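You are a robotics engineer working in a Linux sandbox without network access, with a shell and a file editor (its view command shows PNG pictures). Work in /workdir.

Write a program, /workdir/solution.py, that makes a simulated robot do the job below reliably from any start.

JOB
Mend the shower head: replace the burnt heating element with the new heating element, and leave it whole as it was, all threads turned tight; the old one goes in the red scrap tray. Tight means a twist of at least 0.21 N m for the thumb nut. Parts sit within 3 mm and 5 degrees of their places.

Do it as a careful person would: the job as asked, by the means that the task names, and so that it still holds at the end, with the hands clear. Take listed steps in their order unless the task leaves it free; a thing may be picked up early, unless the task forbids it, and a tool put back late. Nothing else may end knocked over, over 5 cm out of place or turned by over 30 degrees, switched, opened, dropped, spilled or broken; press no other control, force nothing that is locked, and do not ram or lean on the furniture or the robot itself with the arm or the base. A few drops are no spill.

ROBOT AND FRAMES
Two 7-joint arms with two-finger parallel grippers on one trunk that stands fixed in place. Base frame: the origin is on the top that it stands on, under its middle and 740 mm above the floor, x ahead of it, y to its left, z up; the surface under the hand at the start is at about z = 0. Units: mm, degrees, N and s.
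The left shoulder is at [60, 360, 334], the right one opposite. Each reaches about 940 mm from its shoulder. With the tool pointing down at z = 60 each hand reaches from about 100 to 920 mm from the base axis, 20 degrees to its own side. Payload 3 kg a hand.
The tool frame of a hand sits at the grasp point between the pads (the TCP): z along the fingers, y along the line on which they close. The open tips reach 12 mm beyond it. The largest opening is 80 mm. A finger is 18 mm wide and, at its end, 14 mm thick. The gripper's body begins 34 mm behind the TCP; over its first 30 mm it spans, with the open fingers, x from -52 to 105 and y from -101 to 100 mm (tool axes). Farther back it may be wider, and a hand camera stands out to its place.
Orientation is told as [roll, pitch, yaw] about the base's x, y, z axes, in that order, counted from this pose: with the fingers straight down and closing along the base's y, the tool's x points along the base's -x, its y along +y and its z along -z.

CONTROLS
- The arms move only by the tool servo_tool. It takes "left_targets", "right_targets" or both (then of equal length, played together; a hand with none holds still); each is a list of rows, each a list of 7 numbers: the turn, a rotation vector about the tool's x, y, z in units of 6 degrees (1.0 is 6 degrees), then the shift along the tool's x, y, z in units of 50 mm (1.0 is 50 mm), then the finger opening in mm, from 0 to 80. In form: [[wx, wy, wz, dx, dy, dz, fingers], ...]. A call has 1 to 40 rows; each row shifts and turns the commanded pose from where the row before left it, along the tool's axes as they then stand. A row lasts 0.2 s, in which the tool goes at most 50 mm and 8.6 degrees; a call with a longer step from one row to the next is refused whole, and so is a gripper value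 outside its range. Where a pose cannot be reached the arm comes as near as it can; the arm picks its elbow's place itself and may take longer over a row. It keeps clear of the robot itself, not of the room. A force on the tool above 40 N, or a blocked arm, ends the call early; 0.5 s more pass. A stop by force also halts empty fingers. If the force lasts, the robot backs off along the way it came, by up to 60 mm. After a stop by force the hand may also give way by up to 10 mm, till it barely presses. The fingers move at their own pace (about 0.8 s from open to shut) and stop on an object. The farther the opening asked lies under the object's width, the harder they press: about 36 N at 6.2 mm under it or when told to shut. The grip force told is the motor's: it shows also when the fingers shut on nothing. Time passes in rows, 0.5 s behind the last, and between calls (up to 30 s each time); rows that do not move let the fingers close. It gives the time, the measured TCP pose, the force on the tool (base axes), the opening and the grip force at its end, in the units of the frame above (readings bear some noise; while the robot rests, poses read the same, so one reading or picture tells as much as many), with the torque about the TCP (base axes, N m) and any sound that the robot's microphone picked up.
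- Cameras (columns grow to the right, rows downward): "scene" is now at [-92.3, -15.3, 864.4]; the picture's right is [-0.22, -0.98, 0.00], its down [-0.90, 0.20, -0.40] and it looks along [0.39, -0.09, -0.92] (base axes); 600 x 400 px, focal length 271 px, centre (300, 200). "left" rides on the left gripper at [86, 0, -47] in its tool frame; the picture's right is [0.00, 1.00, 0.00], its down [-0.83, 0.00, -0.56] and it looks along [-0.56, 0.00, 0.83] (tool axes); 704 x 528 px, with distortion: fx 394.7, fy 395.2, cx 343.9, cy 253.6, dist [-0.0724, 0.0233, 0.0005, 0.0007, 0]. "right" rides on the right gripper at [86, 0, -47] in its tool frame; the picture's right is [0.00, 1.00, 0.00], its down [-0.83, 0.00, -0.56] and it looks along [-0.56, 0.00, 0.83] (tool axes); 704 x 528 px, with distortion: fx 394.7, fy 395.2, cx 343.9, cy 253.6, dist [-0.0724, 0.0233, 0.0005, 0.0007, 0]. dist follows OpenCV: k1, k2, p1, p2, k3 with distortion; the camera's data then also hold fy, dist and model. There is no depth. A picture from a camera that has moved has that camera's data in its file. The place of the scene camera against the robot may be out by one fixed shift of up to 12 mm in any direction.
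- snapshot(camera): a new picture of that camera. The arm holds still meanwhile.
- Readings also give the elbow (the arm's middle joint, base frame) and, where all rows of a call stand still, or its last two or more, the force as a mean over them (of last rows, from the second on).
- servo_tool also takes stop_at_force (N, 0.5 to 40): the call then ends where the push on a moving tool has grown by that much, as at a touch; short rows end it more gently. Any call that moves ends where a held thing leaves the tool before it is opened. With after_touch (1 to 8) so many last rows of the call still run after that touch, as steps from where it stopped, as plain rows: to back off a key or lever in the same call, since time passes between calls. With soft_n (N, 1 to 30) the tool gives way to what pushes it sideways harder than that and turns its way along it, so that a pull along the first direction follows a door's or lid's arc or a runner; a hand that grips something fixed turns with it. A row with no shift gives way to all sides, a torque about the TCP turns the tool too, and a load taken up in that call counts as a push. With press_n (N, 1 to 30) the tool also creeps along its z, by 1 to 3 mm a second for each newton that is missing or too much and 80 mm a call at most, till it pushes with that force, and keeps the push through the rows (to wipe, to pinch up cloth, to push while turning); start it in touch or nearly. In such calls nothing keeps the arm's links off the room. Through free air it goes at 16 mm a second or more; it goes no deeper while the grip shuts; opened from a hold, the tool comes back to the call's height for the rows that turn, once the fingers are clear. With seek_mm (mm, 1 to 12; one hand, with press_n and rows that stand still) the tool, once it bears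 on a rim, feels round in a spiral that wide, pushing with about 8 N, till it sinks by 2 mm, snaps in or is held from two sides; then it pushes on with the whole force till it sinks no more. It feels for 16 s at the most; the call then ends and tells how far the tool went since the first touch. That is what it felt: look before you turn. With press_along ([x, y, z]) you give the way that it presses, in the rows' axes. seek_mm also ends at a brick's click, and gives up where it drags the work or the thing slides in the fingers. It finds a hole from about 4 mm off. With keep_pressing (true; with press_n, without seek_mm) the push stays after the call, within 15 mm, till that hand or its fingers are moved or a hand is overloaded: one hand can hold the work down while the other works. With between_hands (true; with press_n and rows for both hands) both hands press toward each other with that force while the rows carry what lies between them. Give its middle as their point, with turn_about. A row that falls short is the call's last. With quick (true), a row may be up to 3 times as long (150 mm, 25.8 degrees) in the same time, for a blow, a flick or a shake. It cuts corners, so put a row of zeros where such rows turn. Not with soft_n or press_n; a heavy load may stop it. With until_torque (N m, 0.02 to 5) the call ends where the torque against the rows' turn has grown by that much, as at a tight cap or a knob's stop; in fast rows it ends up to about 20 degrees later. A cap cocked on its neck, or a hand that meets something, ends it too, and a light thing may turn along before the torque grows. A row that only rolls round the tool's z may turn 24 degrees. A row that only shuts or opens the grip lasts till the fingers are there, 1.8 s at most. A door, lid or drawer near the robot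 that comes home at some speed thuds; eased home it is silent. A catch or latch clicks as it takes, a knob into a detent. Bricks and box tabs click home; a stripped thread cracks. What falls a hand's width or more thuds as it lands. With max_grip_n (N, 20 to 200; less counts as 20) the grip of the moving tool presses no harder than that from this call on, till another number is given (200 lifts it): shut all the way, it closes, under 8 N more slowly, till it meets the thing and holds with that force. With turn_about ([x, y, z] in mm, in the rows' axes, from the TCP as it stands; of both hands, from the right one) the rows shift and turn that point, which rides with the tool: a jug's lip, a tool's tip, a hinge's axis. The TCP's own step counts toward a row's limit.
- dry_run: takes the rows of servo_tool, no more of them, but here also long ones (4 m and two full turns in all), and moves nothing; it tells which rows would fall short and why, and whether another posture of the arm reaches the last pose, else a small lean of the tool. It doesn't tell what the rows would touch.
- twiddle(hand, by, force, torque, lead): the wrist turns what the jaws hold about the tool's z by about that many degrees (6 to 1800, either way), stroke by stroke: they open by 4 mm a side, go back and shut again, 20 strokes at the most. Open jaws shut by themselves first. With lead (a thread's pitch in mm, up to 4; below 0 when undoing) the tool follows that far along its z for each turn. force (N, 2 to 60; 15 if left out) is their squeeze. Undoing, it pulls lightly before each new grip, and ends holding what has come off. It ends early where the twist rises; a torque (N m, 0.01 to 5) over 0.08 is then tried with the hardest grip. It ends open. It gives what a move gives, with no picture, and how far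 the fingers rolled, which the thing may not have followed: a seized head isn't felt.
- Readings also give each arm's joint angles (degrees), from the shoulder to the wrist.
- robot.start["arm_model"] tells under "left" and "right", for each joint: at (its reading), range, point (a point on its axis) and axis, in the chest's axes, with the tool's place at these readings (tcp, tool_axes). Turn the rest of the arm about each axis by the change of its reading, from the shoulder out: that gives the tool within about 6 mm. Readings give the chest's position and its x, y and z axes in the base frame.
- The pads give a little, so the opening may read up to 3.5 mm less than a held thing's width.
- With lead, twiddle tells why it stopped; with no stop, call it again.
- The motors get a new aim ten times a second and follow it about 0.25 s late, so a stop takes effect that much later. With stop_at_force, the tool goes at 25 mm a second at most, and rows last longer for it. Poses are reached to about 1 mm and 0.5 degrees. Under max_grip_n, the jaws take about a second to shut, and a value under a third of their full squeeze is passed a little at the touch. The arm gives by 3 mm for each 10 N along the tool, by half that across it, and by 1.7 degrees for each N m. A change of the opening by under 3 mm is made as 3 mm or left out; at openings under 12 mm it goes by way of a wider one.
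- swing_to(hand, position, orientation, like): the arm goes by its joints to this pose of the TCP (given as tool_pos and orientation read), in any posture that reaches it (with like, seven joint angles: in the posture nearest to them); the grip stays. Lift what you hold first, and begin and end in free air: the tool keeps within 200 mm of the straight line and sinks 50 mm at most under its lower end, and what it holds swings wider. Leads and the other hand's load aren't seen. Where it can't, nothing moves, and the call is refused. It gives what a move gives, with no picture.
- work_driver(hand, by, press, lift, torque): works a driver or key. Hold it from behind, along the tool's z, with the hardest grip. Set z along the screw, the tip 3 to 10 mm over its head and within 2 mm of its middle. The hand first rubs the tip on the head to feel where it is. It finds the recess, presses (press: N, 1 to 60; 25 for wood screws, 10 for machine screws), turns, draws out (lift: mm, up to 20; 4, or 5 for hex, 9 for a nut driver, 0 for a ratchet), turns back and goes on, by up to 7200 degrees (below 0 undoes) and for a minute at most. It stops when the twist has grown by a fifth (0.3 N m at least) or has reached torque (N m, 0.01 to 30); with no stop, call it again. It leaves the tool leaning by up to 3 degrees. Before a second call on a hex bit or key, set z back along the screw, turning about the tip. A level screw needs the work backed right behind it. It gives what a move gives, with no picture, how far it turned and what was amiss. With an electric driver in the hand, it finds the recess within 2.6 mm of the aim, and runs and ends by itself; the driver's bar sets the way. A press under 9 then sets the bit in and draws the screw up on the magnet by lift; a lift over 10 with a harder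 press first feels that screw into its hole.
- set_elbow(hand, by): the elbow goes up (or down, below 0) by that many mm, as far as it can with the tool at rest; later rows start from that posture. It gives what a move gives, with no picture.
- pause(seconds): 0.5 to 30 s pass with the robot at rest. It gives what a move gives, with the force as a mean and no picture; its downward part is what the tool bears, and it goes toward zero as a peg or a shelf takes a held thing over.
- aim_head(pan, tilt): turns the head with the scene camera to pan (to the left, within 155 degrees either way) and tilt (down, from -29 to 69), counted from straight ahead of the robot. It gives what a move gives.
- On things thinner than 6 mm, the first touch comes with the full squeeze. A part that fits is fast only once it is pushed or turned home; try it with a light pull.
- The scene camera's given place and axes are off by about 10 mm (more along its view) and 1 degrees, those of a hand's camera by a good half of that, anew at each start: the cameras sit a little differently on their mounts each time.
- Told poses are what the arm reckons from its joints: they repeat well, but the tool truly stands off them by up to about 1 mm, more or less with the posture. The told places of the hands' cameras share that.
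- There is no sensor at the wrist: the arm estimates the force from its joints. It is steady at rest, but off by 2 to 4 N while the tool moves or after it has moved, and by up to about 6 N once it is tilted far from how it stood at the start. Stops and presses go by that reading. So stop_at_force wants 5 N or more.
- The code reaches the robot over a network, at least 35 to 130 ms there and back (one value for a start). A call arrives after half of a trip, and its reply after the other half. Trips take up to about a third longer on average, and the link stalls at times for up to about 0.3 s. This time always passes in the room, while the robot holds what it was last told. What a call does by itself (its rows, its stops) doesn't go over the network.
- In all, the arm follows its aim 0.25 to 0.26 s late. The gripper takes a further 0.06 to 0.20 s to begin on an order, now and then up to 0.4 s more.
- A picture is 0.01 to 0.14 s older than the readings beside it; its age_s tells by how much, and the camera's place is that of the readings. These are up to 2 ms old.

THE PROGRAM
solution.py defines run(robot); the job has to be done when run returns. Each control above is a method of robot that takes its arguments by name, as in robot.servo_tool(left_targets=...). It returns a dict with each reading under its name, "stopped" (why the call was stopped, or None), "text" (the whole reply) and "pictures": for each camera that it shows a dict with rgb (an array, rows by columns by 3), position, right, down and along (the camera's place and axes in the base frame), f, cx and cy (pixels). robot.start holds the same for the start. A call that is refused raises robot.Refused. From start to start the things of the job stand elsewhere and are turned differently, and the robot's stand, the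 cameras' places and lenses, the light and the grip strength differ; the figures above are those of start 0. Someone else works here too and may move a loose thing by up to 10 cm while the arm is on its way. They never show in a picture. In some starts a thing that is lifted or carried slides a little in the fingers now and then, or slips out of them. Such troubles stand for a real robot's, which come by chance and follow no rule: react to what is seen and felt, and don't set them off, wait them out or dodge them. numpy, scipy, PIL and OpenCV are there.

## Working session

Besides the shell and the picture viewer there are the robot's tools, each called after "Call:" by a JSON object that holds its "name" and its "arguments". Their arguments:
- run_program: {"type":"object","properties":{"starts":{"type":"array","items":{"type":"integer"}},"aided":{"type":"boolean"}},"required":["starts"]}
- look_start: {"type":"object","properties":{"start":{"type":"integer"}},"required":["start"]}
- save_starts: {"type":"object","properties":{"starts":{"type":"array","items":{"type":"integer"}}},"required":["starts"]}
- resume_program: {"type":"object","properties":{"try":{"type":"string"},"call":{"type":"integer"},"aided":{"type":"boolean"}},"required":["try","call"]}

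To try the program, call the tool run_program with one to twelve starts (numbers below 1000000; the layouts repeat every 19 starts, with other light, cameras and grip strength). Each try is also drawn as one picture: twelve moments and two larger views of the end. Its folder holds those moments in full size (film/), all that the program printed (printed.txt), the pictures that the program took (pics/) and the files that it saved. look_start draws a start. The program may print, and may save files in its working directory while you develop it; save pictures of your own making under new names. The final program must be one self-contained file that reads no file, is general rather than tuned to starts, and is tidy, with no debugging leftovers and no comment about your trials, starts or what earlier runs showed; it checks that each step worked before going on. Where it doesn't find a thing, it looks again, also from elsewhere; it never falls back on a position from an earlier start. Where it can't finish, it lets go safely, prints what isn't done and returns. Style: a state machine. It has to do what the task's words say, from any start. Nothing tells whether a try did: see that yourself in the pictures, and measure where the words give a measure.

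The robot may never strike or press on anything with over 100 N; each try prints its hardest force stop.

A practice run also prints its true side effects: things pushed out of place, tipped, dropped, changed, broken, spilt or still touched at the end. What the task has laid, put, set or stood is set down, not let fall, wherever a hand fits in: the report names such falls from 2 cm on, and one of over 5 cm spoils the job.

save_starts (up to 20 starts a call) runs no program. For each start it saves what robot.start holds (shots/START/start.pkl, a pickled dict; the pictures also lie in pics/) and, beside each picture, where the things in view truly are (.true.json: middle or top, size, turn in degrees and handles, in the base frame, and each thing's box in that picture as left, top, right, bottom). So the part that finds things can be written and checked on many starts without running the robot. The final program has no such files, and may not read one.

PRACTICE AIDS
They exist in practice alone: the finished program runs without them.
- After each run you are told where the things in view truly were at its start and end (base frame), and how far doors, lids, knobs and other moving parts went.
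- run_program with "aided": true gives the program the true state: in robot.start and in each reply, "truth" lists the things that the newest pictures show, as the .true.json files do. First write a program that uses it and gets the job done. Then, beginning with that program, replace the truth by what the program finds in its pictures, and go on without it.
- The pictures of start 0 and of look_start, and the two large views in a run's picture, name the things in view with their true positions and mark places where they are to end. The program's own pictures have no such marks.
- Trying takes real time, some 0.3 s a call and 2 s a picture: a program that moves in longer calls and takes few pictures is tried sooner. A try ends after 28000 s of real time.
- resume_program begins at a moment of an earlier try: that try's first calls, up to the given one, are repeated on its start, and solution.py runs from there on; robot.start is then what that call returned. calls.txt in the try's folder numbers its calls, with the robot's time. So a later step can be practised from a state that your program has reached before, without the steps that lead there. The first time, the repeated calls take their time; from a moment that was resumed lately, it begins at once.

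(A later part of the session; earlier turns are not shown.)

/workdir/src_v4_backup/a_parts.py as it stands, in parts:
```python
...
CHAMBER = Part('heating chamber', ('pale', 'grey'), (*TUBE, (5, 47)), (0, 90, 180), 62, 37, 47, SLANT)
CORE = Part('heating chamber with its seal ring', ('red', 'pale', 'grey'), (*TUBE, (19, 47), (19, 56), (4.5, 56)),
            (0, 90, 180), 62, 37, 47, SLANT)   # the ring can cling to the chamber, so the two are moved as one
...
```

```bash
cd /workdir; python dev/audit.py 096 | cut -c1-190; grep -H "passed its limit" runs/096*/log.txt | sed -e 's/  */ /g; s/runs\///; s/log.txt//' | cut -c1-170; grep -h " best \| move \|PRINT" runs/096_start185/log.txt | awk '$1>480 && $1<960' | sed -e 's/  */ /g; s/heating chamber with its seal ring/core/' | cut -c1-150 | uniq -f2 | head -30
```

```text
096_start142 62/0 (off 0.7) 62/0 ring109/0 118/0 88/0 Tz0.43 152/0 snap 166/0
096_start180 62/0 (off 0.9) 62/0 ring109/0 118/0 88/0 Tz0.45 152/0 snap 166/0
096_start184 62/0 (off 0.5) 62/0 ring109/0 118/0 88/0 Tz0.31 152/0 snap 166/0
096_start185 62/0 (off 1.7) 62/0 ring102/90 62/0 109/0 118/0 88/0 Tz0.52 152/0 snap 166/0 
       heating chamber with its seal ring: it is not where it was  548.2  [LET_GO] at [269.2, -9.8, 174.9] ->  [269.0, -10.0, 86.0] foot 62.0 tilt 0 
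       The seal ring has been moved. 798.5  [LOOK_ROUND] at [379.6, -360.2, 541.2] ->  [189.0, 126.0, 65.0] foot 40.0 tilt 90
096_start186 62/0 (off 0.5) 62/0 ring109/0 118/0 88/0 Tz0.28 152/0 snap 166/0
096_start187 62/0 (off 0.2) 62/0 ring109/0 118/0 88/0 Tz0.49 152/0 snap 166/0
096_start188 62/0 (off 0.2) 62/0 ring109/0 118/0 88/0 Tz0.37 152/0 snap 166/0
096_start189 62/0 (off 1.0) 62/0 ring109/0 118/0 88/0 Tz0.33 152/0 snap 166/0
096_start190 62/0 (off 0.4) 62/0 ring109/0 118/0 88/0 Tz0.21 152/0 snap 166/0
096_start191 62/0 (off 1.2) 62/0 ring109/0 118/0 88/0 Tz0.38 152/0 snap 166/0 
       thumb nut: it slipped out of the fingers 219.6  [SET_DOWN] at [409.8, -119.9, 113.1] ->  [411.0, -120.0, 6.0] foot 0.0 tilt 0 
       end cap: the fingers shut to 0 mm 774.9  [GRASP] at [429.3, 220.5, 13.9] ->  [481.0, 189.0, 9.0] foot 0.0 tilt 0
096_start192 62/0 (off 0.8) 62/0 ring109/0 118/0 88/0 Tz0.33 152/0 snap 166/0
096_start193 62/0 (off 0.8) 62/0 ring109/0 118/0 88/0 Tz0.61 152/0 snap 166/0
096_start180/: 737.9 #363 r 12 {'until_torque': 0.35} p [220.0, 40.2, 166.9] o [0.0, 0.0, 125.1] F [-0.6, 0.9, -1.4] Tz 0.25 gap 31.0 stopped in row 5 (right hand): the f
096_start187/: 557.6 #287 l 1 {'max_grip_n': 200} p [91.9, -160.1, 64.4] o [-0.1, 0.0, -86.5] F [-0.9, -0.1, 1.0] Tz 0.01 gap 30.3 stopped in row 1 (left hand): the force
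096_start193/: 553.4 #292 r 1 {'max_grip_n': 200} p [409.8, -461.9, 64.3] o [0.0, 0.0, -6.1] F [-1.2, 0.2, -1.8] Tz 0.13 gap 28.7 stopped in row 1 (right hand): the force
 492.5 #245 best ting element [268.8 -10.1 82.8] lean 0 0.78 | [268.6 -11.5 159.2] lean 1 0.31 TRUE [270.0, -10.0, 83.0] foot 62.0 tilt 0
 499.4 #252 move core ROD right [189.2 140.9 37. ] [ 47. -30.] -> [269. -9.9 99. ] [47. 0.] cost 188 cpu 0.1
 505.6 #254 best ts seal ring [189.1 140.9 28. ] lean 0 1.15 | [189.3 140.8 28. ] lean 180 0.76 TRUE [190.0, 141.0, 24.0] foot 0.0 tilt 0
 523.8 #261 best seal ring [268. -9.2 241. ] lean 0 0.96 | [268.2 -9.4 230.2] lean 0 0.77 TRUE [269.0, -10.0, 242.0] foot 237.0 tilt 0
 548.2 #270 best ts seal ring [268.5 -9.7 90.4] lean 0 0.16 | [248.7 37.7 23.5] lean 90 -0.13 TRUE [269.0, -10.0, 86.0] foot 62.0 tilt 0
 548.2 #270 PRINT core: it is not where it was put
 559.8 #280 best ting chamber [268.7 -9.6 85.6] lean 0 0.80 | [481. -52. 23.5] lean 90 0.30 TRUE [269.0, -10.0, 86.0] foot 62.0 tilt 0
 569.2 #286 best ting chamber [268.7 -9.6 85.6] lean 0 0.80 | [ 348.7 -343. 27.5] lean 90 0.51 TRUE [269.0, -10.0, 86.0] foot 62.0 tilt 0
 617.7 #320 best ting chamber [269.1 -9.4 85.6] lean 0 0.80 | [284.6 -43.1 23.5] lean 90 0.68 TRUE [269.0, -10.0, 86.0] foot 62.0 tilt 0
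 672.2 #359 best seal ring [276.3 -65.5 19. ] lean 90 0.69 | [274.4 -45.4 66. ] lean 90 0.54 TRUE [271.0, -24.0, 127.0] foot 102.0 tilt 90
 680.0 #365 best seal ring [276.3 -65.5 19. ] lean 90 0.69 | [ 350.5 -363.2 23. ] lean 90 0.63 TRUE [271.0, -24.0, 127.0] foot 102.0 tilt 90
 682.8 #368 best seal ring [ 332.1 -354.6 23. ] lean 90 0.69 | [276.3 -65.5 19. ] lean 90 0.69 TRUE [271.0, -24.0, 127.0] foot 102.0 tilt 90
 690.9 #374 best seal ring [276.3 -65.8 19. ] lean 90 0.70 | [ 332.1 -354.6 23. ] lean 90 0.69 TRUE [271.0, -24.0, 127.0] foot 102.0 tilt 90
 708.9 #389 best seal ring [ 256.5 -238.6 66. ] lean 90 0.75 | [ 279.1 -255. 23. ] lean 90 0.71 TRUE [271.0, -24.0, 127.0] foot 102.0 tilt 90
 750.0 #421 best seal ring [221.7 -62.2 19. ] lean 90 0.98 | [ 256.5 -238.6 66. ] lean 90 0.75 TRUE [271.0, -24.0, 127.0] foot 102.0 tilt 90
 755.0 #425 move heating chamber BENCH right [269.1 -9.4 99.1] [47. 0.] -> [190. 140. 37.] [ 47. -30.] cost 188 cpu 0.5
 760.3 #427 best ting chamber [268.5 -9.3 85.8] lean 0 0.69 | [377. -33.8 23.5] lean 90 0.37 TRUE [269.0, -10.0, 86.0] foot 62.0 tilt 0
 790.5 #439 best ting chamber [189.8 139.9 23.5] lean 0 0.76 | [189.3 140.8 23.5] lean 180 0.45 TRUE [191.0, 140.0, 24.0] foot 0.0 tilt 0
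 798.5 #445 PRINT The seal ring has been moved.
 803.2 #449 best seal ring [188.7 126.2 66. ] lean 90 0.97 | [ 284.6 -255. 23. ] lean 90 0.59 TRUE [189.0, 126.0, 65.0] foot 40.0 tilt 90
 808.8 #457 move seal ring BENCH right [188.7 126.2 71. ] [ 0. 36.8] -> [310. 280. 24.] [ 0. -15.] cost 631 cpu 2.3
 817.5 #459 best seal ring [187.8 125.5 66. ] lean 90 1.03 | [177.3 155.3 19. ] lean 90 0.64 TRUE [189.0, 126.0, 65.0] foot 40.0 tilt 90
 839.0 #470 best seal ring [308. 278.9 19. ] lean 90 1.14 | [314.5 284.6 4.5] lean 0 0.65 TRUE [309.0, 279.0, 18.0] foot -7.0 tilt 90
 847.9 #477 move seal ring BENCH right [308. 278.9 24. ] [-25. -15.6] -> [210. 240. 15.2] [ 50. -60.] cost 657 cpu 0.8
 855.9 #479 best seal ring [307.5 278.7 19. ] lean 90 1.05 | [311.2 284.4 4.5] lean 0 0.51 TRUE [309.0, 279.0, 18.0] foot -7.0 tilt 90
 878.0 #490 best seal ring [205.6 239.3 4.5] lean 0 1.27 | [205.2 240.9 19. ] lean 90 0.63 TRUE [207.0, 239.0, 5.0] foot 0.0 tilt 0
 887.0 #497 move heating chamber ROD right [189.8 139.9 37. ] [ 47. -30.] -> [269. -9.9 99. ] [47. 0.] cost 187 cpu 0.1
 893.3 #499 best ting chamber [189. 139.3 23.5] lean 0 0.90 | [188.7 139.5 23.5] lean 180 0.65 TRUE [190.0, 139.0, 24.0] foot 0.0 tilt 0
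 932.5 #513 best ting chamber [268.9 -10.1 85.6] lean 0 0.97 | [264.6 44.1 23.5] lean 90 0.42 TRUE [270.0, -10.0, 86.0] foot 62.0 tilt 0
 939.4 #520 move seal ring ROD right [205.6 239.3 16.5] [ 47. -70.] -> [269. -9.9 125.5] [47. 0.] cost 299 cpu 0.1
```

```bash
cd /workdir; ls; cat build.sh; wc -l src/* solution.py; ls runs | tail -5
```

```text
__pycache__
build.sh
dev
pics
runs
shots
solution.py
src
src_v1
src_v2
src_v3_backup
src_v4_backup
start0
view
#!/bin/sh
cd /workdir
if [ "$1" = final ]; then cat src/[a-y]_*.py > solution.py; else cat src/[a-z]_*.py $1 > solution.py; fi
python -m py_compile solution.py && wc -l solution.py
   162 src/a_parts.py
   362 src/b_sight.py
   111 src/c_room.py
   214 src/d_arm.py
   424 src/e_plan.py
   433 src/f_job.py
   104 src/z_debug.py
  1810 solution.py
  3620 total
096_start189
096_start190
096_start191
096_start192
096_start193
```

```bash
cd /workdir; cat src/a_parts.py src/b_sight.py
```

```text
"""Mend the shower head: take it apart, swap the heating element, build it up again."""
import math
from collections import Counter
from contextlib import suppress
from copy import copy
from dataclasses import dataclass, replace
from enum import Enum, auto
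from functools import cached_property
from itertools import product

import cv2
import numpy as np
from scipy.optimize import least_squares
from scipy.spatial.transform import Rotation

UP = np.array([0.0, 0.0, 1.0])
LEVEL = 1 - UP
BENCH_MIDDLE = np.array([250.0, 0.0, 0.0])


# --------------------------------------------------------------------------- geometry

def turn(vector):
    """The rotation matrix of a rotation vector in degrees."""
    return Rotation.from_rotvec(vector, degrees=True).as_matrix()


def rotation_vector(axes):
    return Rotation.from_matrix(axes).as_rotvec(degrees=True)


def circle(count):
    """That many level unit vectors, evenly spread."""
    angles = np.linspace(0, 2 * np.pi, count, endpoint=False)
    return np.column_stack([np.cos(angles), np.sin(angles), np.zeros(count)])


def unit(vector):
    return vector / np.maximum(np.linalg.norm(vector, axis=-1, keepdims=True), 1e-9)


@dataclass(eq=False)
class Pose:
    """A place and its axes (as columns). A part's place is the middle of its foot."""
    at: np.ndarray
    axes: np.ndarray

    def __call__(self, points):
        return self.at + np.asarray(points) @ self.axes.T

    def __matmul__(self, other):
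        return Pose(self(other.at), self.axes @ other.axes)

    def inverse(self):
        return Pose(-self.at @ self.axes, self.axes.T)

    def shifted(self, by):
        return Pose(self.at + by, self.axes)

    @property
    def lean(self):
        """Degrees between its z axis and the vertical."""
        return math.degrees(math.acos(np.clip(self.axes[2, 2], -1, 1)))


def upright(x, y, z=0.0):
    return Pose(np.array([x, y, z], float), np.eye(3))


# --------------------------------------------------------------------------- the parts

@dataclass(frozen=True)
class Part:
    """A turned part. Heights count from its foot."""
    name: str
    colours: tuple
    profile: tuple   # outline as (radius, height) corners, from the hole in its foot to the hole in its top
    leans: tuple     # the angles to the vertical at which it can come to rest
    seat: float      # height of its foot above the bench when it sits in the head
    hold: float      # height of the grasp point
    width: float     # width at the grasp point
    tilt: float      # the hand's tilt at the head: a part deep on the rod needs the palm out of the way

    @property
    def radius(self):
        return max(radius for radius, _ in self.profile)

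    @property
    def height(self):
        return self.profile[-1][1]

    @property
    def middle(self):
        return self.height / 2 * UP

    @cached_property
    def corners(self):
        """Points on the circles that the profile's corners draw."""
        return np.vstack([radius * circle(40) + height * UP for radius, height in self.profile])

    @property
    def reversible(self):
        """Whether either way up will do."""
        return 180 not in self.leans

    @property
    def wide(self):
        """Whether the fingers can span only its hub."""
        return self.width < self.radius

    @property
    def symmetric(self):
        """Whether it looks the same either way up."""
        return {(radius, self.height - height) for radius, height in self.profile} == set(self.profile)

    def overturned(self, pose):
        return pose @ Pose(self.height * UP, turn([180, 0, 0]))

    def bottom(self, pose):
        """The height of its lowest point at that pose."""
        return pose(self.corners)[:, 2].min()

    def foot(self, pose):
        """The point under its middle on which it rests at that pose."""
        return pose(self.middle) * LEVEL + self.bottom(pose) * UP

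    def resting(self, at, lean=0.0, heading=0.0):
        """Its pose with the middle above `at` and resting at that level, the top leaning toward `heading`."""
        axes = turn(heading * UP) @ turn([0, lean, 0])
        pose = Pose(at - axes @ self.middle, axes)
        return pose.shifted((at[2] - self.bottom(pose)) * UP)


SLANT = 47.0
TUBE = ((20.5, 0), (23.5, 0), (23.5, 44), (21.5, 47))
SPOOL = ((4.7, 0), (17.5, 0), (17.5, 4), (15.5, 4), (15.5, 38), (17.5, 38), (17.5, 42), (4.7, 42))
CAP = Part('end cap', ('blue',), ((4.2, 0), (10, 0), (10, 10.3), (10, 14.3), (0, 17.8)), (0, 90, 141, 180),
           166, 14, 20, 0)
NUT = Part('thumb nut', ('brass',), ((4.8, 0), (15.6, 0), (15.6, 11.8), (4.8, 11.8)), (0, 90, 180),
           152, 13.7, 31, 0)
SPRAY = Part('spray head', ('pale',), ((53, 0), (56, 0), (56, 44), (51, 50.5), (14, 50.5), (14, 64), (5, 64)),
             (0, 90, 180), 88, 64.2, 28, 0)
FILTER = Part('filter screen', ('blue',), ((5.2, 0), (40, 0), (40, 3), (12, 3), (12, 16), (5.2, 16)),
              (0, 180), 118, 19.3, 24, SLANT)
RING = Part('seal ring', ('red',), ((4.5, 0), (19, 0), (19, 9), (4.5, 9)), (0, 90), 109, 16.5, 38, SLANT)
CHAMBER = Part('heating chamber', ('pale', 'grey'), (*TUBE, (5, 47)), (0, 90, 180), 62, 37, 47, SLANT)
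CORE = Part('heating chamber with its seal ring', ('red', 'pale', 'grey'), (*TUBE, (19, 47), (19, 56), (4.5, 56)),
            (0, 90, 180), 62, 37, 47, SLANT)   # the ring can cling to the chamber, so the two are moved as one
WALL = replace(CHAMBER, profile=TUBE[1:3])   # what shows of the chamber round its ring
BURNT = Part('burnt heating element', ('dark',), SPOOL, (0, 90), 62, 37, 35, SLANT)
ELEMENT = Part('new heating element', ('beige', 'pale', 'grey', 'brass'), SPOOL, (0, 90, 180), 62, 36, 35, SLANT)

ON_CHAMBER = upright(0, 0, CHAMBER.height)          # the ring's pose in the chamber's frame
ROD_TOP = 178.0
BOWL_RADIUS, BOWL_RIM = 56.0, 88.0
PIPE_LENGTH, PIPE_RADIUS, PIPE_TOP = 122.0, 16.0, 64.0   # it runs from the head's axis to the back of the bench
FLANGE_RADIUS, FLANGE_TOP = 33.0, 14.0
THREAD_PITCH, THREAD_START = 1.25, 160.0            # the nut's foot meets the thread at that height
TIGHT = 0.21                                        # N m
TRAY_SIZE, TRAY_RIM, TRAY_FLOOR = (100.0, 120.0), 28.0, 4.0
NOZZLE_RADII = np.array([22.0, 29.0, 36.0, 43.0])   # circles of nozzles on the spray head
NOZZLE_LEVEL = 50.5                                 # their height above its foot

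# --------------------------------------------------------------------------- seeing

SEEN = 0.62       # the least score of a sighting
SEEN_AFAR = 0.7   # the same for the scene camera, whose few pixels match by chance more often
SURE = 0.95       # a sighting with this score ends a search


class View:
    """One picture with its camera; `mount` corrects the told camera pose (degrees, mm)."""

    def __init__(self, picture, mount=np.zeros(6)):
        self.rgb = np.asarray(picture['rgb'])
        axes = np.array([picture['right'], picture['down'], picture['along']], float).T
        self.told = Pose(np.array(picture['position'], float), Rotation.from_matrix(axes).as_matrix())
        self.focal = np.array([picture['f'], picture.get('fy', picture['f'])], float)
        self.centre = np.array([picture['cx'], picture['cy']], float)
        self.bend = np.array(picture.get('dist', np.zeros(5)), float)
        self.lab = cv2.GaussianBlur(cv2.cvtColor(self.rgb.astype(np.float32) / 255, cv2.COLOR_RGB2Lab), (0, 0), 0.8)
        self.remount(mount)

    def remount(self, mount):
        self.camera = self.told @ Pose(mount[3:], turn(mount[:3]))

    def pixels(self, points):
        """Where points show in the picture; far outside it for points out of sight."""
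        local = self.camera.inverse()(points)
        flat = local[..., :2] / np.maximum(local[..., 2:], 1.0)
        x, y = flat[..., 0], flat[..., 1]
        square = x * x + y * y
        k1, k2, p1, p2, k3 = self.bend
        radial = 1 + square * (k1 + square * (k2 + square * k3))
        bent = np.stack([x * radial + 2 * p1 * x * y + p2 * (square + 2 * x * x),
                         y * radial + 2 * p2 * x * y + p1 * (square + 2 * y * y)], -1)
        return np.where((square < 3)[..., None], bent * self.focal + self.centre, -1e4)

    def sights(self, pixels):
        """The lines of sight through pixels, in the camera's axes."""
        lens = np.array([[self.focal[0], 0, self.centre[0]], [0, self.focal[1], self.centre[1]], [0, 0, 1]])
        flat = cv2.undistortPoints(np.asarray(pixels, float).reshape(-1, 1, 2), lens, self.bend).reshape(-1, 2)
        return np.column_stack([flat, np.ones(len(flat))])

    def inside(self, pixels):
        return np.all((pixels > 2) & (pixels < np.array(self.rgb.shape[1::-1]) - 3), axis=-1)

    @staticmethod
    def sample(image, pixels):
        """The image at a two-dimensional array of pixels."""
        return cv2.remap(image, pixels.astype(np.float32), None, cv2.INTER_LINEAR, borderMode=cv2.BORDER_REPLICATE)

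    def contrast(self, pixels, normals):
        """How much the colour changes across edges that lie at these pixels."""
        step = self.sample(self.lab, pixels + normals) - self.sample(self.lab, pixels - normals)
        return np.linalg.norm(step, axis=-1)

    def pixel_size(self, point):
        return np.linalg.norm(point - self.camera.at) / self.focal[0]

    @cached_property
    def colours(self):
        """A mask for each colour, judged against the mat so that light and colour cast drop out."""
        log = np.log(cv2.GaussianBlur(self.rgb.astype(np.float32), (0, 0), 0.7) + 8)
        tint = np.dstack([log[..., 0] - log[..., 1], log[..., 2] - log[..., 1], log[..., 1]])
        bench = self.pixels(level_grid(np.array([225.0, 0, 0]), 225, 600, 8)).reshape(-1, 2)
        bench = bench[self.inside(bench)]
        seen = self.sample(tint, bench[None])[0] if len(bench) > 100 else tint[::8, ::8].reshape(-1, 3)
        green = -seen[:, 0] - seen[:, 1]
        red, blue, light = np.moveaxis(tint - np.median(seen[green >= np.percentile(green, 55)], axis=0), -1, 0)
        plain = (red > 0.08) & (red < 0.6) & (red + blue > 0.17) & (blue - red < 0.3)
        pale = (red > 0.05) & (red < 0.6) & (red + blue + 0.4 * light > 0.25) & (blue - red < 0.3) & (light > 0.1)
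        pale |= self.rgb.min(axis=2) > 215   # overexposed, it has no tint left
        masks = dict(mat=(red + blue < 0.15) & (red < 0.2) & (blue - red < 0.3) & (light > -1.2) & ~pale,
                     blue=blue - red > 0.45,
                     red=(red > 0.8) & (blue > -0.6),
                     brass=(red - blue > 0.6) & (blue < -0.25),
                     beige=(red > 0.11) & (red - blue > 0.12) & (light > -0.5),
                     pale=pale,
                     grey=plain & (light < 0.4),
                     dark=plain & (light < -0.25))
        return {name: mask.astype(np.float32) for name, mask in masks.items()}

    def shows(self, colours, points):
        """For a two-dimensional array of points: 1 where they show one of these colours, else 0."""
        pixels = self.pixels(points)
        return np.max([self.sample(self.colours[colour], pixels) for colour in colours], axis=0) * self.inside(pixels)


def level_grid(middle, reach_x, reach_y, step):
    """A level grid of points round `middle`, indexed by x and then y."""
    xs, ys = np.meshgrid(np.arange(-reach_x, reach_x + 1e-6, step), np.arange(-reach_y, reach_y + 1e-6, step),
                         indexing='ij')
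    return middle + np.dstack([xs, ys, np.zeros_like(xs)])


def disc(radius):
    """A round mask with that radius in cells."""
    span = np.arange(-math.ceil(radius), math.ceil(radius) + 1)
    return (np.hypot(span[:, None], span) <= radius + 0.3).astype(np.uint8)


def on_plane(camera, sights, plane):
    """Where lines of sight meet the xy plane of a pose, in that pose's x and y."""
    eye = plane.inverse() @ camera
    ways = sights @ eye.axes.T
    return eye.at[:2] - ways[:, :2] * (eye.at[2] / ways[:, 2:])


def visible_edges(part, eye):
    """Points and directions of the edges of a part that show from `eye`, all in the part's frame."""
    circles = part.corners[np.any(part.corners * LEVEL, axis=1)]
    points, ways = [circles], [unit(np.cross(UP, circles))]
    distance, bearing = math.hypot(*eye[:2]), math.atan2(eye[1], eye[0])
    for (radius, low), (radius_above, high) in zip(part.profile, part.profile[1:]):
        if high == low:
            continue
        level_with_eye = radius + (radius_above - radius) * (eye[2] - low) / (high - low)
        if abs(level_with_eye) < distance:   # the side has an outline
            for angle in bearing + np.array([-1, 1]) * math.acos(level_with_eye / distance):
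                outward = np.array([math.cos(angle), math.sin(angle), 0])
                ends = radius * outward + low * UP, radius_above * outward + high * UP
                points.append(np.linspace(*ends, int(math.dist(*ends) / min(3, part.radius / 8)) + 2)[1:-1])
                ways.append(np.tile(unit(ends[1] - ends[0]), (len(points[-1]), 1)))
    points, ways = np.vstack(points), np.vstack(ways)
    radii, heights = np.array(part.profile, float).T
    path = points[:, None] + unit(eye - points)[:, None] * np.geomspace(1.5, 80, 14)[:, None]
    body = np.interp(path[..., 2], heights + 1e-3 * np.arange(len(heights)), radii, left=0, right=0)
    shows = ~np.any(np.hypot(path[..., 0], path[..., 1]) < body - 0.25, axis=1)
    return points[shows], ways[shows]


def nudged(part, pose, change):
    """The pose shifted by change[:3] and turned about the part's middle by change[3:]."""
    axes = turn(change[3:]) @ pose.axes
    return Pose(pose(part.middle) + change[:3] - axes @ part.middle, axes)


def drawn_edges(view, part, pose):
    """The part's edge points that lie in the picture, with their pixels and normals there."""
    points, ways = visible_edges(part, pose.inverse()(view.camera.at))
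    pixels = view.pixels(pose(points))
    along = unit(view.pixels(pose(points + 0.3 * ways)) - pixels)
    keep = view.inside(pixels)
    return points[keep], pixels[keep], along[keep, ::-1] * [1, -1]


def slide_to_edges(view, part, pose, reach):
    """The pose shifted sideways, by up to `reach`, to where its edges meet most contrast."""
    points, _, normals = drawn_edges(view, part, pose)
    if len(points) < 20:
        return pose
    pixel = view.pixel_size(pose.at)
    step = max(0.7, 1.5 * pixel, reach / 12)
    shifts = level_grid(np.zeros(3), step * (reach // step), step * (reach // step), step).reshape(-1, 3)
    contrast = view.contrast(view.pixels(pose(points) + shifts[:, None]), 0.8 * step / pixel * normals)
    return pose.shifted(shifts[np.argmax(np.mean(contrast / (contrast + 8), axis=1))])


def fit_edges(view, part, pose, spread):
    """Fit the pose to the picture's edges, as far as `spread` (mm, degrees) lets each of its six
    coordinates move. Returns the pose and the share of the part's edges that were found."""
    spread = np.maximum(np.asarray(spread, float), 1e-3)
    change, share = np.zeros(6), 0.0
    for window in np.round(np.geomspace(max(4, 1.5 / view.pixel_size(pose.at)), 2, 6)):
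        points, pixels, normals = drawn_edges(view, part, nudged(part, pose, change))
        if len(points) < 20:
            return pose, 0.0
        offsets = np.arange(-window, window + 0.1, 0.25)
        contrast = view.contrast(pixels[:, None] + offsets[:, None] * normals[:, None], normals[:, None])
        best = contrast.argmax(axis=1)
        miss = offsets[best]
        found = (contrast.max(axis=1) > 3) & (np.abs(miss) < window)
        share = np.sum(found & (np.abs(miss) < 1.3)) / (len(found) + 25)   # a few edges fit by chance
        slopes = np.column_stack([
            np.sum((view.pixels(nudged(part, pose, change + 0.1 * way)(points)) - pixels) * normals, axis=1) / 0.1
            for way in np.eye(6)])
        step = np.zeros(6)
        for _ in range(4):
            weight = 0.1 * found / (1 + ((miss - slopes @ step) / (window / 3)) ** 2) ** 2
            step = np.linalg.solve(slopes.T @ (weight[:, None] * slopes) + np.diag(spread ** -2),
                                   slopes.T @ (weight * miss) - change / spread ** 2)
        change += step
    return nudged(part, pose, change), share


def colour_match(view, part, pose, shifts=np.zeros((1, 3))):
    """For each shift of the pose: the share of the part's colours within its outline, and just outside it."""
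    corners, middle = pose(part.corners), pose(part.middle)
    outline = corners[np.argmax(view.pixels(corners) @ circle(24)[:, :2].T, axis=0)]
    spokes = np.vstack([outline, (outline + np.roll(outline, 1, axis=0)) / 2]) - middle
    return [view.shows(part.colours, middle + shifts[:, None] + np.vstack([s * spokes for s in scales])).mean(axis=1)
            for scales in ((0.5, 0.7, 0.88), (1.12, 1.3))]


def colour_spots(view, part, around, reach):
    """Points at the level of `around` where a patch of the part's colour and size shows, the best first."""
    cell, radius = 2.0, part.radius
    grid = level_grid(around, reach + radius + 10, reach + radius + 10, cell)
    shows = view.shows(part.colours, grid)
    inner, outer = (cv2.filter2D(shows, -1, disc(r / cell).astype(np.float32)) for r in (radius, radius + 9))
    area, ring_area = disc(radius / cell).sum(), disc((radius + 9) / cell).sum() - disc(radius / cell).sum()
    score = inner / area - (outer - inner) / ring_area
    peaks = (score >= cv2.dilate(score, disc(radius / cell))) & (score > 0.2)
    spots = []
    for spot in grid[peaks][np.argsort(-score[peaks])]:
        if np.linalg.norm(spot - around) <= reach and all(np.linalg.norm(spot - s) > radius for s in spots):
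            spots.append(spot)
    return spots


@dataclass
class Sighting:
    part: Part
    pose: Pose
    score: float

    def doubted(self, by):
        return replace(self, score=self.score - by)


def best_of(sightings, least=SEEN):
    """The best of these sightings, or None if none is good enough."""
    best = max(sightings, key=lambda sighting: sighting.score, default=None)
    return best if best and best.score > least else None


def sighting(view, part, guess, reach, spread, stands_out=True):
    """The part fitted to the picture near a guess, scored by its edges and its colour."""
    pose, share = fit_edges(view, part, slide_to_edges(view, part, guess, reach), spread)
    within, outside = colour_match(view, part, pose)
    doubt = 0.15 * ('pale' in part.colours)             # much else in the room is pale
    doubt += 0.07 * (part is CAP and pose.lean < 45)    # this plain outline nearly fits the cap at any lean
    doubt += 0.5 * (part is CORE and colour_match(view, RING, pose @ ON_CHAMBER)[0][0] < 0.5)   # its ring is gone
    nozzles = part is SPRAY and find_nozzles(view, pose, 3)   # they show in glare and in shade alike
    doubt -= 0.4 * bool(nozzles and math.dist(nozzles.at, pose.at) < 3)
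    return Sighting(part, pose, share + 0.5 * (within[0] - outside[0] * stands_out) - doubt)


def sightings_at(view, part, spot):
    """The part resting at the level of `spot` and near it: one sighting for each of its leans."""
    shifts = level_grid(np.zeros(3), part.radius, part.radius, part.radius / 6).reshape(-1, 3)
    for lean in (0, 90) if part.symmetric else part.leans:
        guesses = []
        for heading in range(0, 180 if part.symmetric else 360, 15) if lean % 180 else [0]:
            pose = part.resting(spot, lean, heading)
            match = np.subtract(*colour_match(view, part, pose, shifts))
            guesses.append((match.max(), pose.shifted(shifts[match.argmax()])))
        guesses.sort(key=lambda guess: -guess[0])
        fits = [sighting(view, part, pose, 5, (3, 3, 0, 0, 0, 15)) for _, pose in guesses[:6]]
        yield max(fits, key=lambda fit: fit.score)


def sightings_on_rod(view, part, head):
    """The part on the rod: at its seat, at the heights that match its colour best, or hanging on the tip."""
    seated = upright(*head[:2], part.seat)
    yield sighting(view, part, seated, 3, (1, 1, 2, 1, 1, 0), stands_out=False)   # the bowl behind it is pale, too
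    rises = np.arange(3, ROD_TOP - part.seat + 1, 3)[:, None] * UP
    for rise in rises[np.argsort(-np.subtract(*colour_match(view, part, seated, rises)))[:6]]:
        yield sighting(view, part, seated.shifted(rise), 3, (2, 2, 3, 3, 3, 0)).doubted(0.1)   # few parts stop there
    for lean, side in product((25, 50), circle(8)) if part is RING else ():
        axes = turn(lean * np.cross(UP, side))
        yield sighting(view, part, Pose(head + (ROD_TOP - 5) * UP, axes), 5, (3, 3, 3, 15, 15, 15)).doubted(0.1)


def ring_offset(view, core):
    """How far the ring lies off the axis of the chamber that stands near that pose."""
    return math.dist(*(sighting(view, part, pose, 5, (3, 3, 0, 0, 0, 0)).pose.at[:2]
                       for part, pose in ((WALL, core), (RING, core @ ON_CHAMBER))))


def find_head(view):
    """Where the axis of the whole shower head meets the bench, from its blue cap on the pale spray head; or None."""
    best, most = None, 0.25
    for spot in colour_spots(view, CAP, BENCH_MIDDLE + (CAP.seat + CAP.height - 4) * UP, 450)[:4]:
        spray = slide_to_edges(view, SPRAY, upright(*spot[:2], SPRAY.seat), 12)
        spray, share = fit_edges(view, SPRAY, spray, (3, 3, 0, 0, 0, 0))
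        share *= view.shows(SPRAY.colours, spray(NOZZLE_RADII[1:, None, None] * circle(12) + NOZZLE_LEVEL * UP)).mean()
        if share > most:
            best, most = spray.at * LEVEL, share
    return best


def find_standing(view, part, reach):
    """A sighting of a part that stands upright on the bench, in a picture from afar; or None."""
    spots = colour_spots(view, part, BENCH_MIDDLE + part.middle, reach)
    return best_of((sighting(view, part, upright(*spot[:2]), 12, (3, 3, 0, 0, 0, 0)) for spot in spots[:8]), SEEN_AFAR)


def is_bare(view, at, radius):
    """Whether nothing but the mat shows round a point."""
    return view.shows(['mat'], at + np.linspace(0, radius, 6)[:, None, None] * circle(12)).mean() > 0.93


def find_tray(view, around, reach):
    """The pose of the scrap tray, from the red patch of its size, or None."""
    cell = 2.0
    grid = level_grid(around * [1, 1, 0] + TRAY_RIM * UP, reach + 100, reach + 100, cell)
    red = cv2.morphologyEx((view.shows(['red'], grid) > 0.5).astype(np.uint8), cv2.MORPH_OPEN, disc(2))
    best, least = None, 24.0
    for outline in cv2.findContours(red, cv2.RETR_EXTERNAL, cv2.CHAIN_APPROX_SIMPLE)[0]:
        corners = cv2.boxPoints(cv2.minAreaRect(grid[outline[:, 0, 1], outline[:, 0, 0], :2].astype(np.float32)))
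        short, long = sorted(np.diff(corners[:3].astype(float), axis=0), key=np.linalg.norm)
        misfit = np.abs(np.linalg.norm([short, long], axis=1) - TRAY_SIZE).max()
        if misfit < least:
            best = Pose(np.append(corners.mean(axis=0), 0), turn(math.degrees(math.atan2(*short[::-1])) * UP))
            least = misfit
    return best


def nozzle_misses(camera, sights, spray):
    """How far the nozzles seen lie off their circles on a spray head at that pose."""
    radii = np.linalg.norm(on_plane(camera, sights, spray @ upright(0, 0, NOZZLE_LEVEL)), axis=1)
    return radii - NOZZLE_RADII[np.abs(radii[:, None] - NOZZLE_RADII).argmin(axis=1)]


def find_nozzles(view, guess, reach):
    """The spray head's pose from its nozzles, within `reach` of `guess` and leaning as it does; or None."""
    grey = view.rgb.astype(np.float32).mean(axis=2)
    ground = cv2.morphologyEx(grey, cv2.MORPH_CLOSE, np.ones((13, 13), np.uint8))
    _, _, sizes, middles = cv2.connectedComponentsWithStats(((grey < 0.72 * ground) & (ground > 50)).astype(np.uint8))
    middles = middles[(sizes[:, 4] >= 2) & (sizes[:, 2:4].max(axis=1) < 14)]
    if len(middles) < 40:
        return None
    sights = view.sights(middles)
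    span = np.arange(-46, 47)
    pattern = np.exp(-np.abs(np.hypot(span[:, None], span)[..., None] - NOZZLE_RADII).min(axis=2) ** 2)
    scores = []
    for rise in np.arange(-12 - reach // 2, 13 + reach // 2, 2):
        flat = on_plane(view.camera, sights, guess @ upright(0, 0, NOZZLE_LEVEL + rise))
        counts, _, _ = np.histogram2d(*flat.T, np.arange(span[0] - reach, span[-1] + reach + 2) - 0.5)
        hits = cv2.matchTemplate(np.float32(counts), np.float32(pattern), cv2.TM_CCORR)
        scores.append((hits.max(), *np.subtract(np.unravel_index(hits.argmax(), hits.shape), reach), rise))
    pose = guess @ upright(*max(scores)[1:])
    for scale in (0.8, 0.25):
        near = sights[np.abs(nozzle_misses(view.camera, sights, pose)) < 3 * scale]
        if len(near) < 40:
            return None
        fit = least_squares(lambda change: np.append(nozzle_misses(view.camera, near, nudged(SPRAY, pose, change)),
                                                     change / 100), np.zeros(6), loss='cauchy', f_scale=scale)
        pose = nudged(SPRAY, pose, fit.x)
    count = np.sum(np.abs(nozzle_misses(view.camera, sights, pose)) < 0.35)
    return pose if count >= 40 and (guess.inverse() @ pose).lean < 5 else None


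def calibrate(sightings):
    """A hand camera's mounting error and the head's axis, from (view, pose) of the seated spray head; or None
    unless there are enough of these and they agree."""
    if len(sightings) < 3:
        return None
    in_camera = [view.camera.inverse() @ pose for view, pose in sightings]

    def misses(unknown):
        mount = Pose(unknown[3:6], turn(unknown[:3]))
        out = [unknown[:3] / 0.6, unknown[3:6] / 7]
        for (view, _), seen in zip(sightings, in_camera):
            spray = view.told @ mount @ seen
            out += [(spray(NOZZLE_LEVEL * UP) - [*unknown[6:], SPRAY.seat + NOZZLE_LEVEL]) / 0.4,
                    np.degrees(spray.axes[:2, 2]) / 0.15]
        return np.concatenate(out)

    fit = least_squares(misses, np.append(np.zeros(6), sightings[0][1].at[:2]))
    return (fit.x[:6], np.append(fit.x[6:], 0)) if np.abs(fit.fun).max() < 6 else None
```

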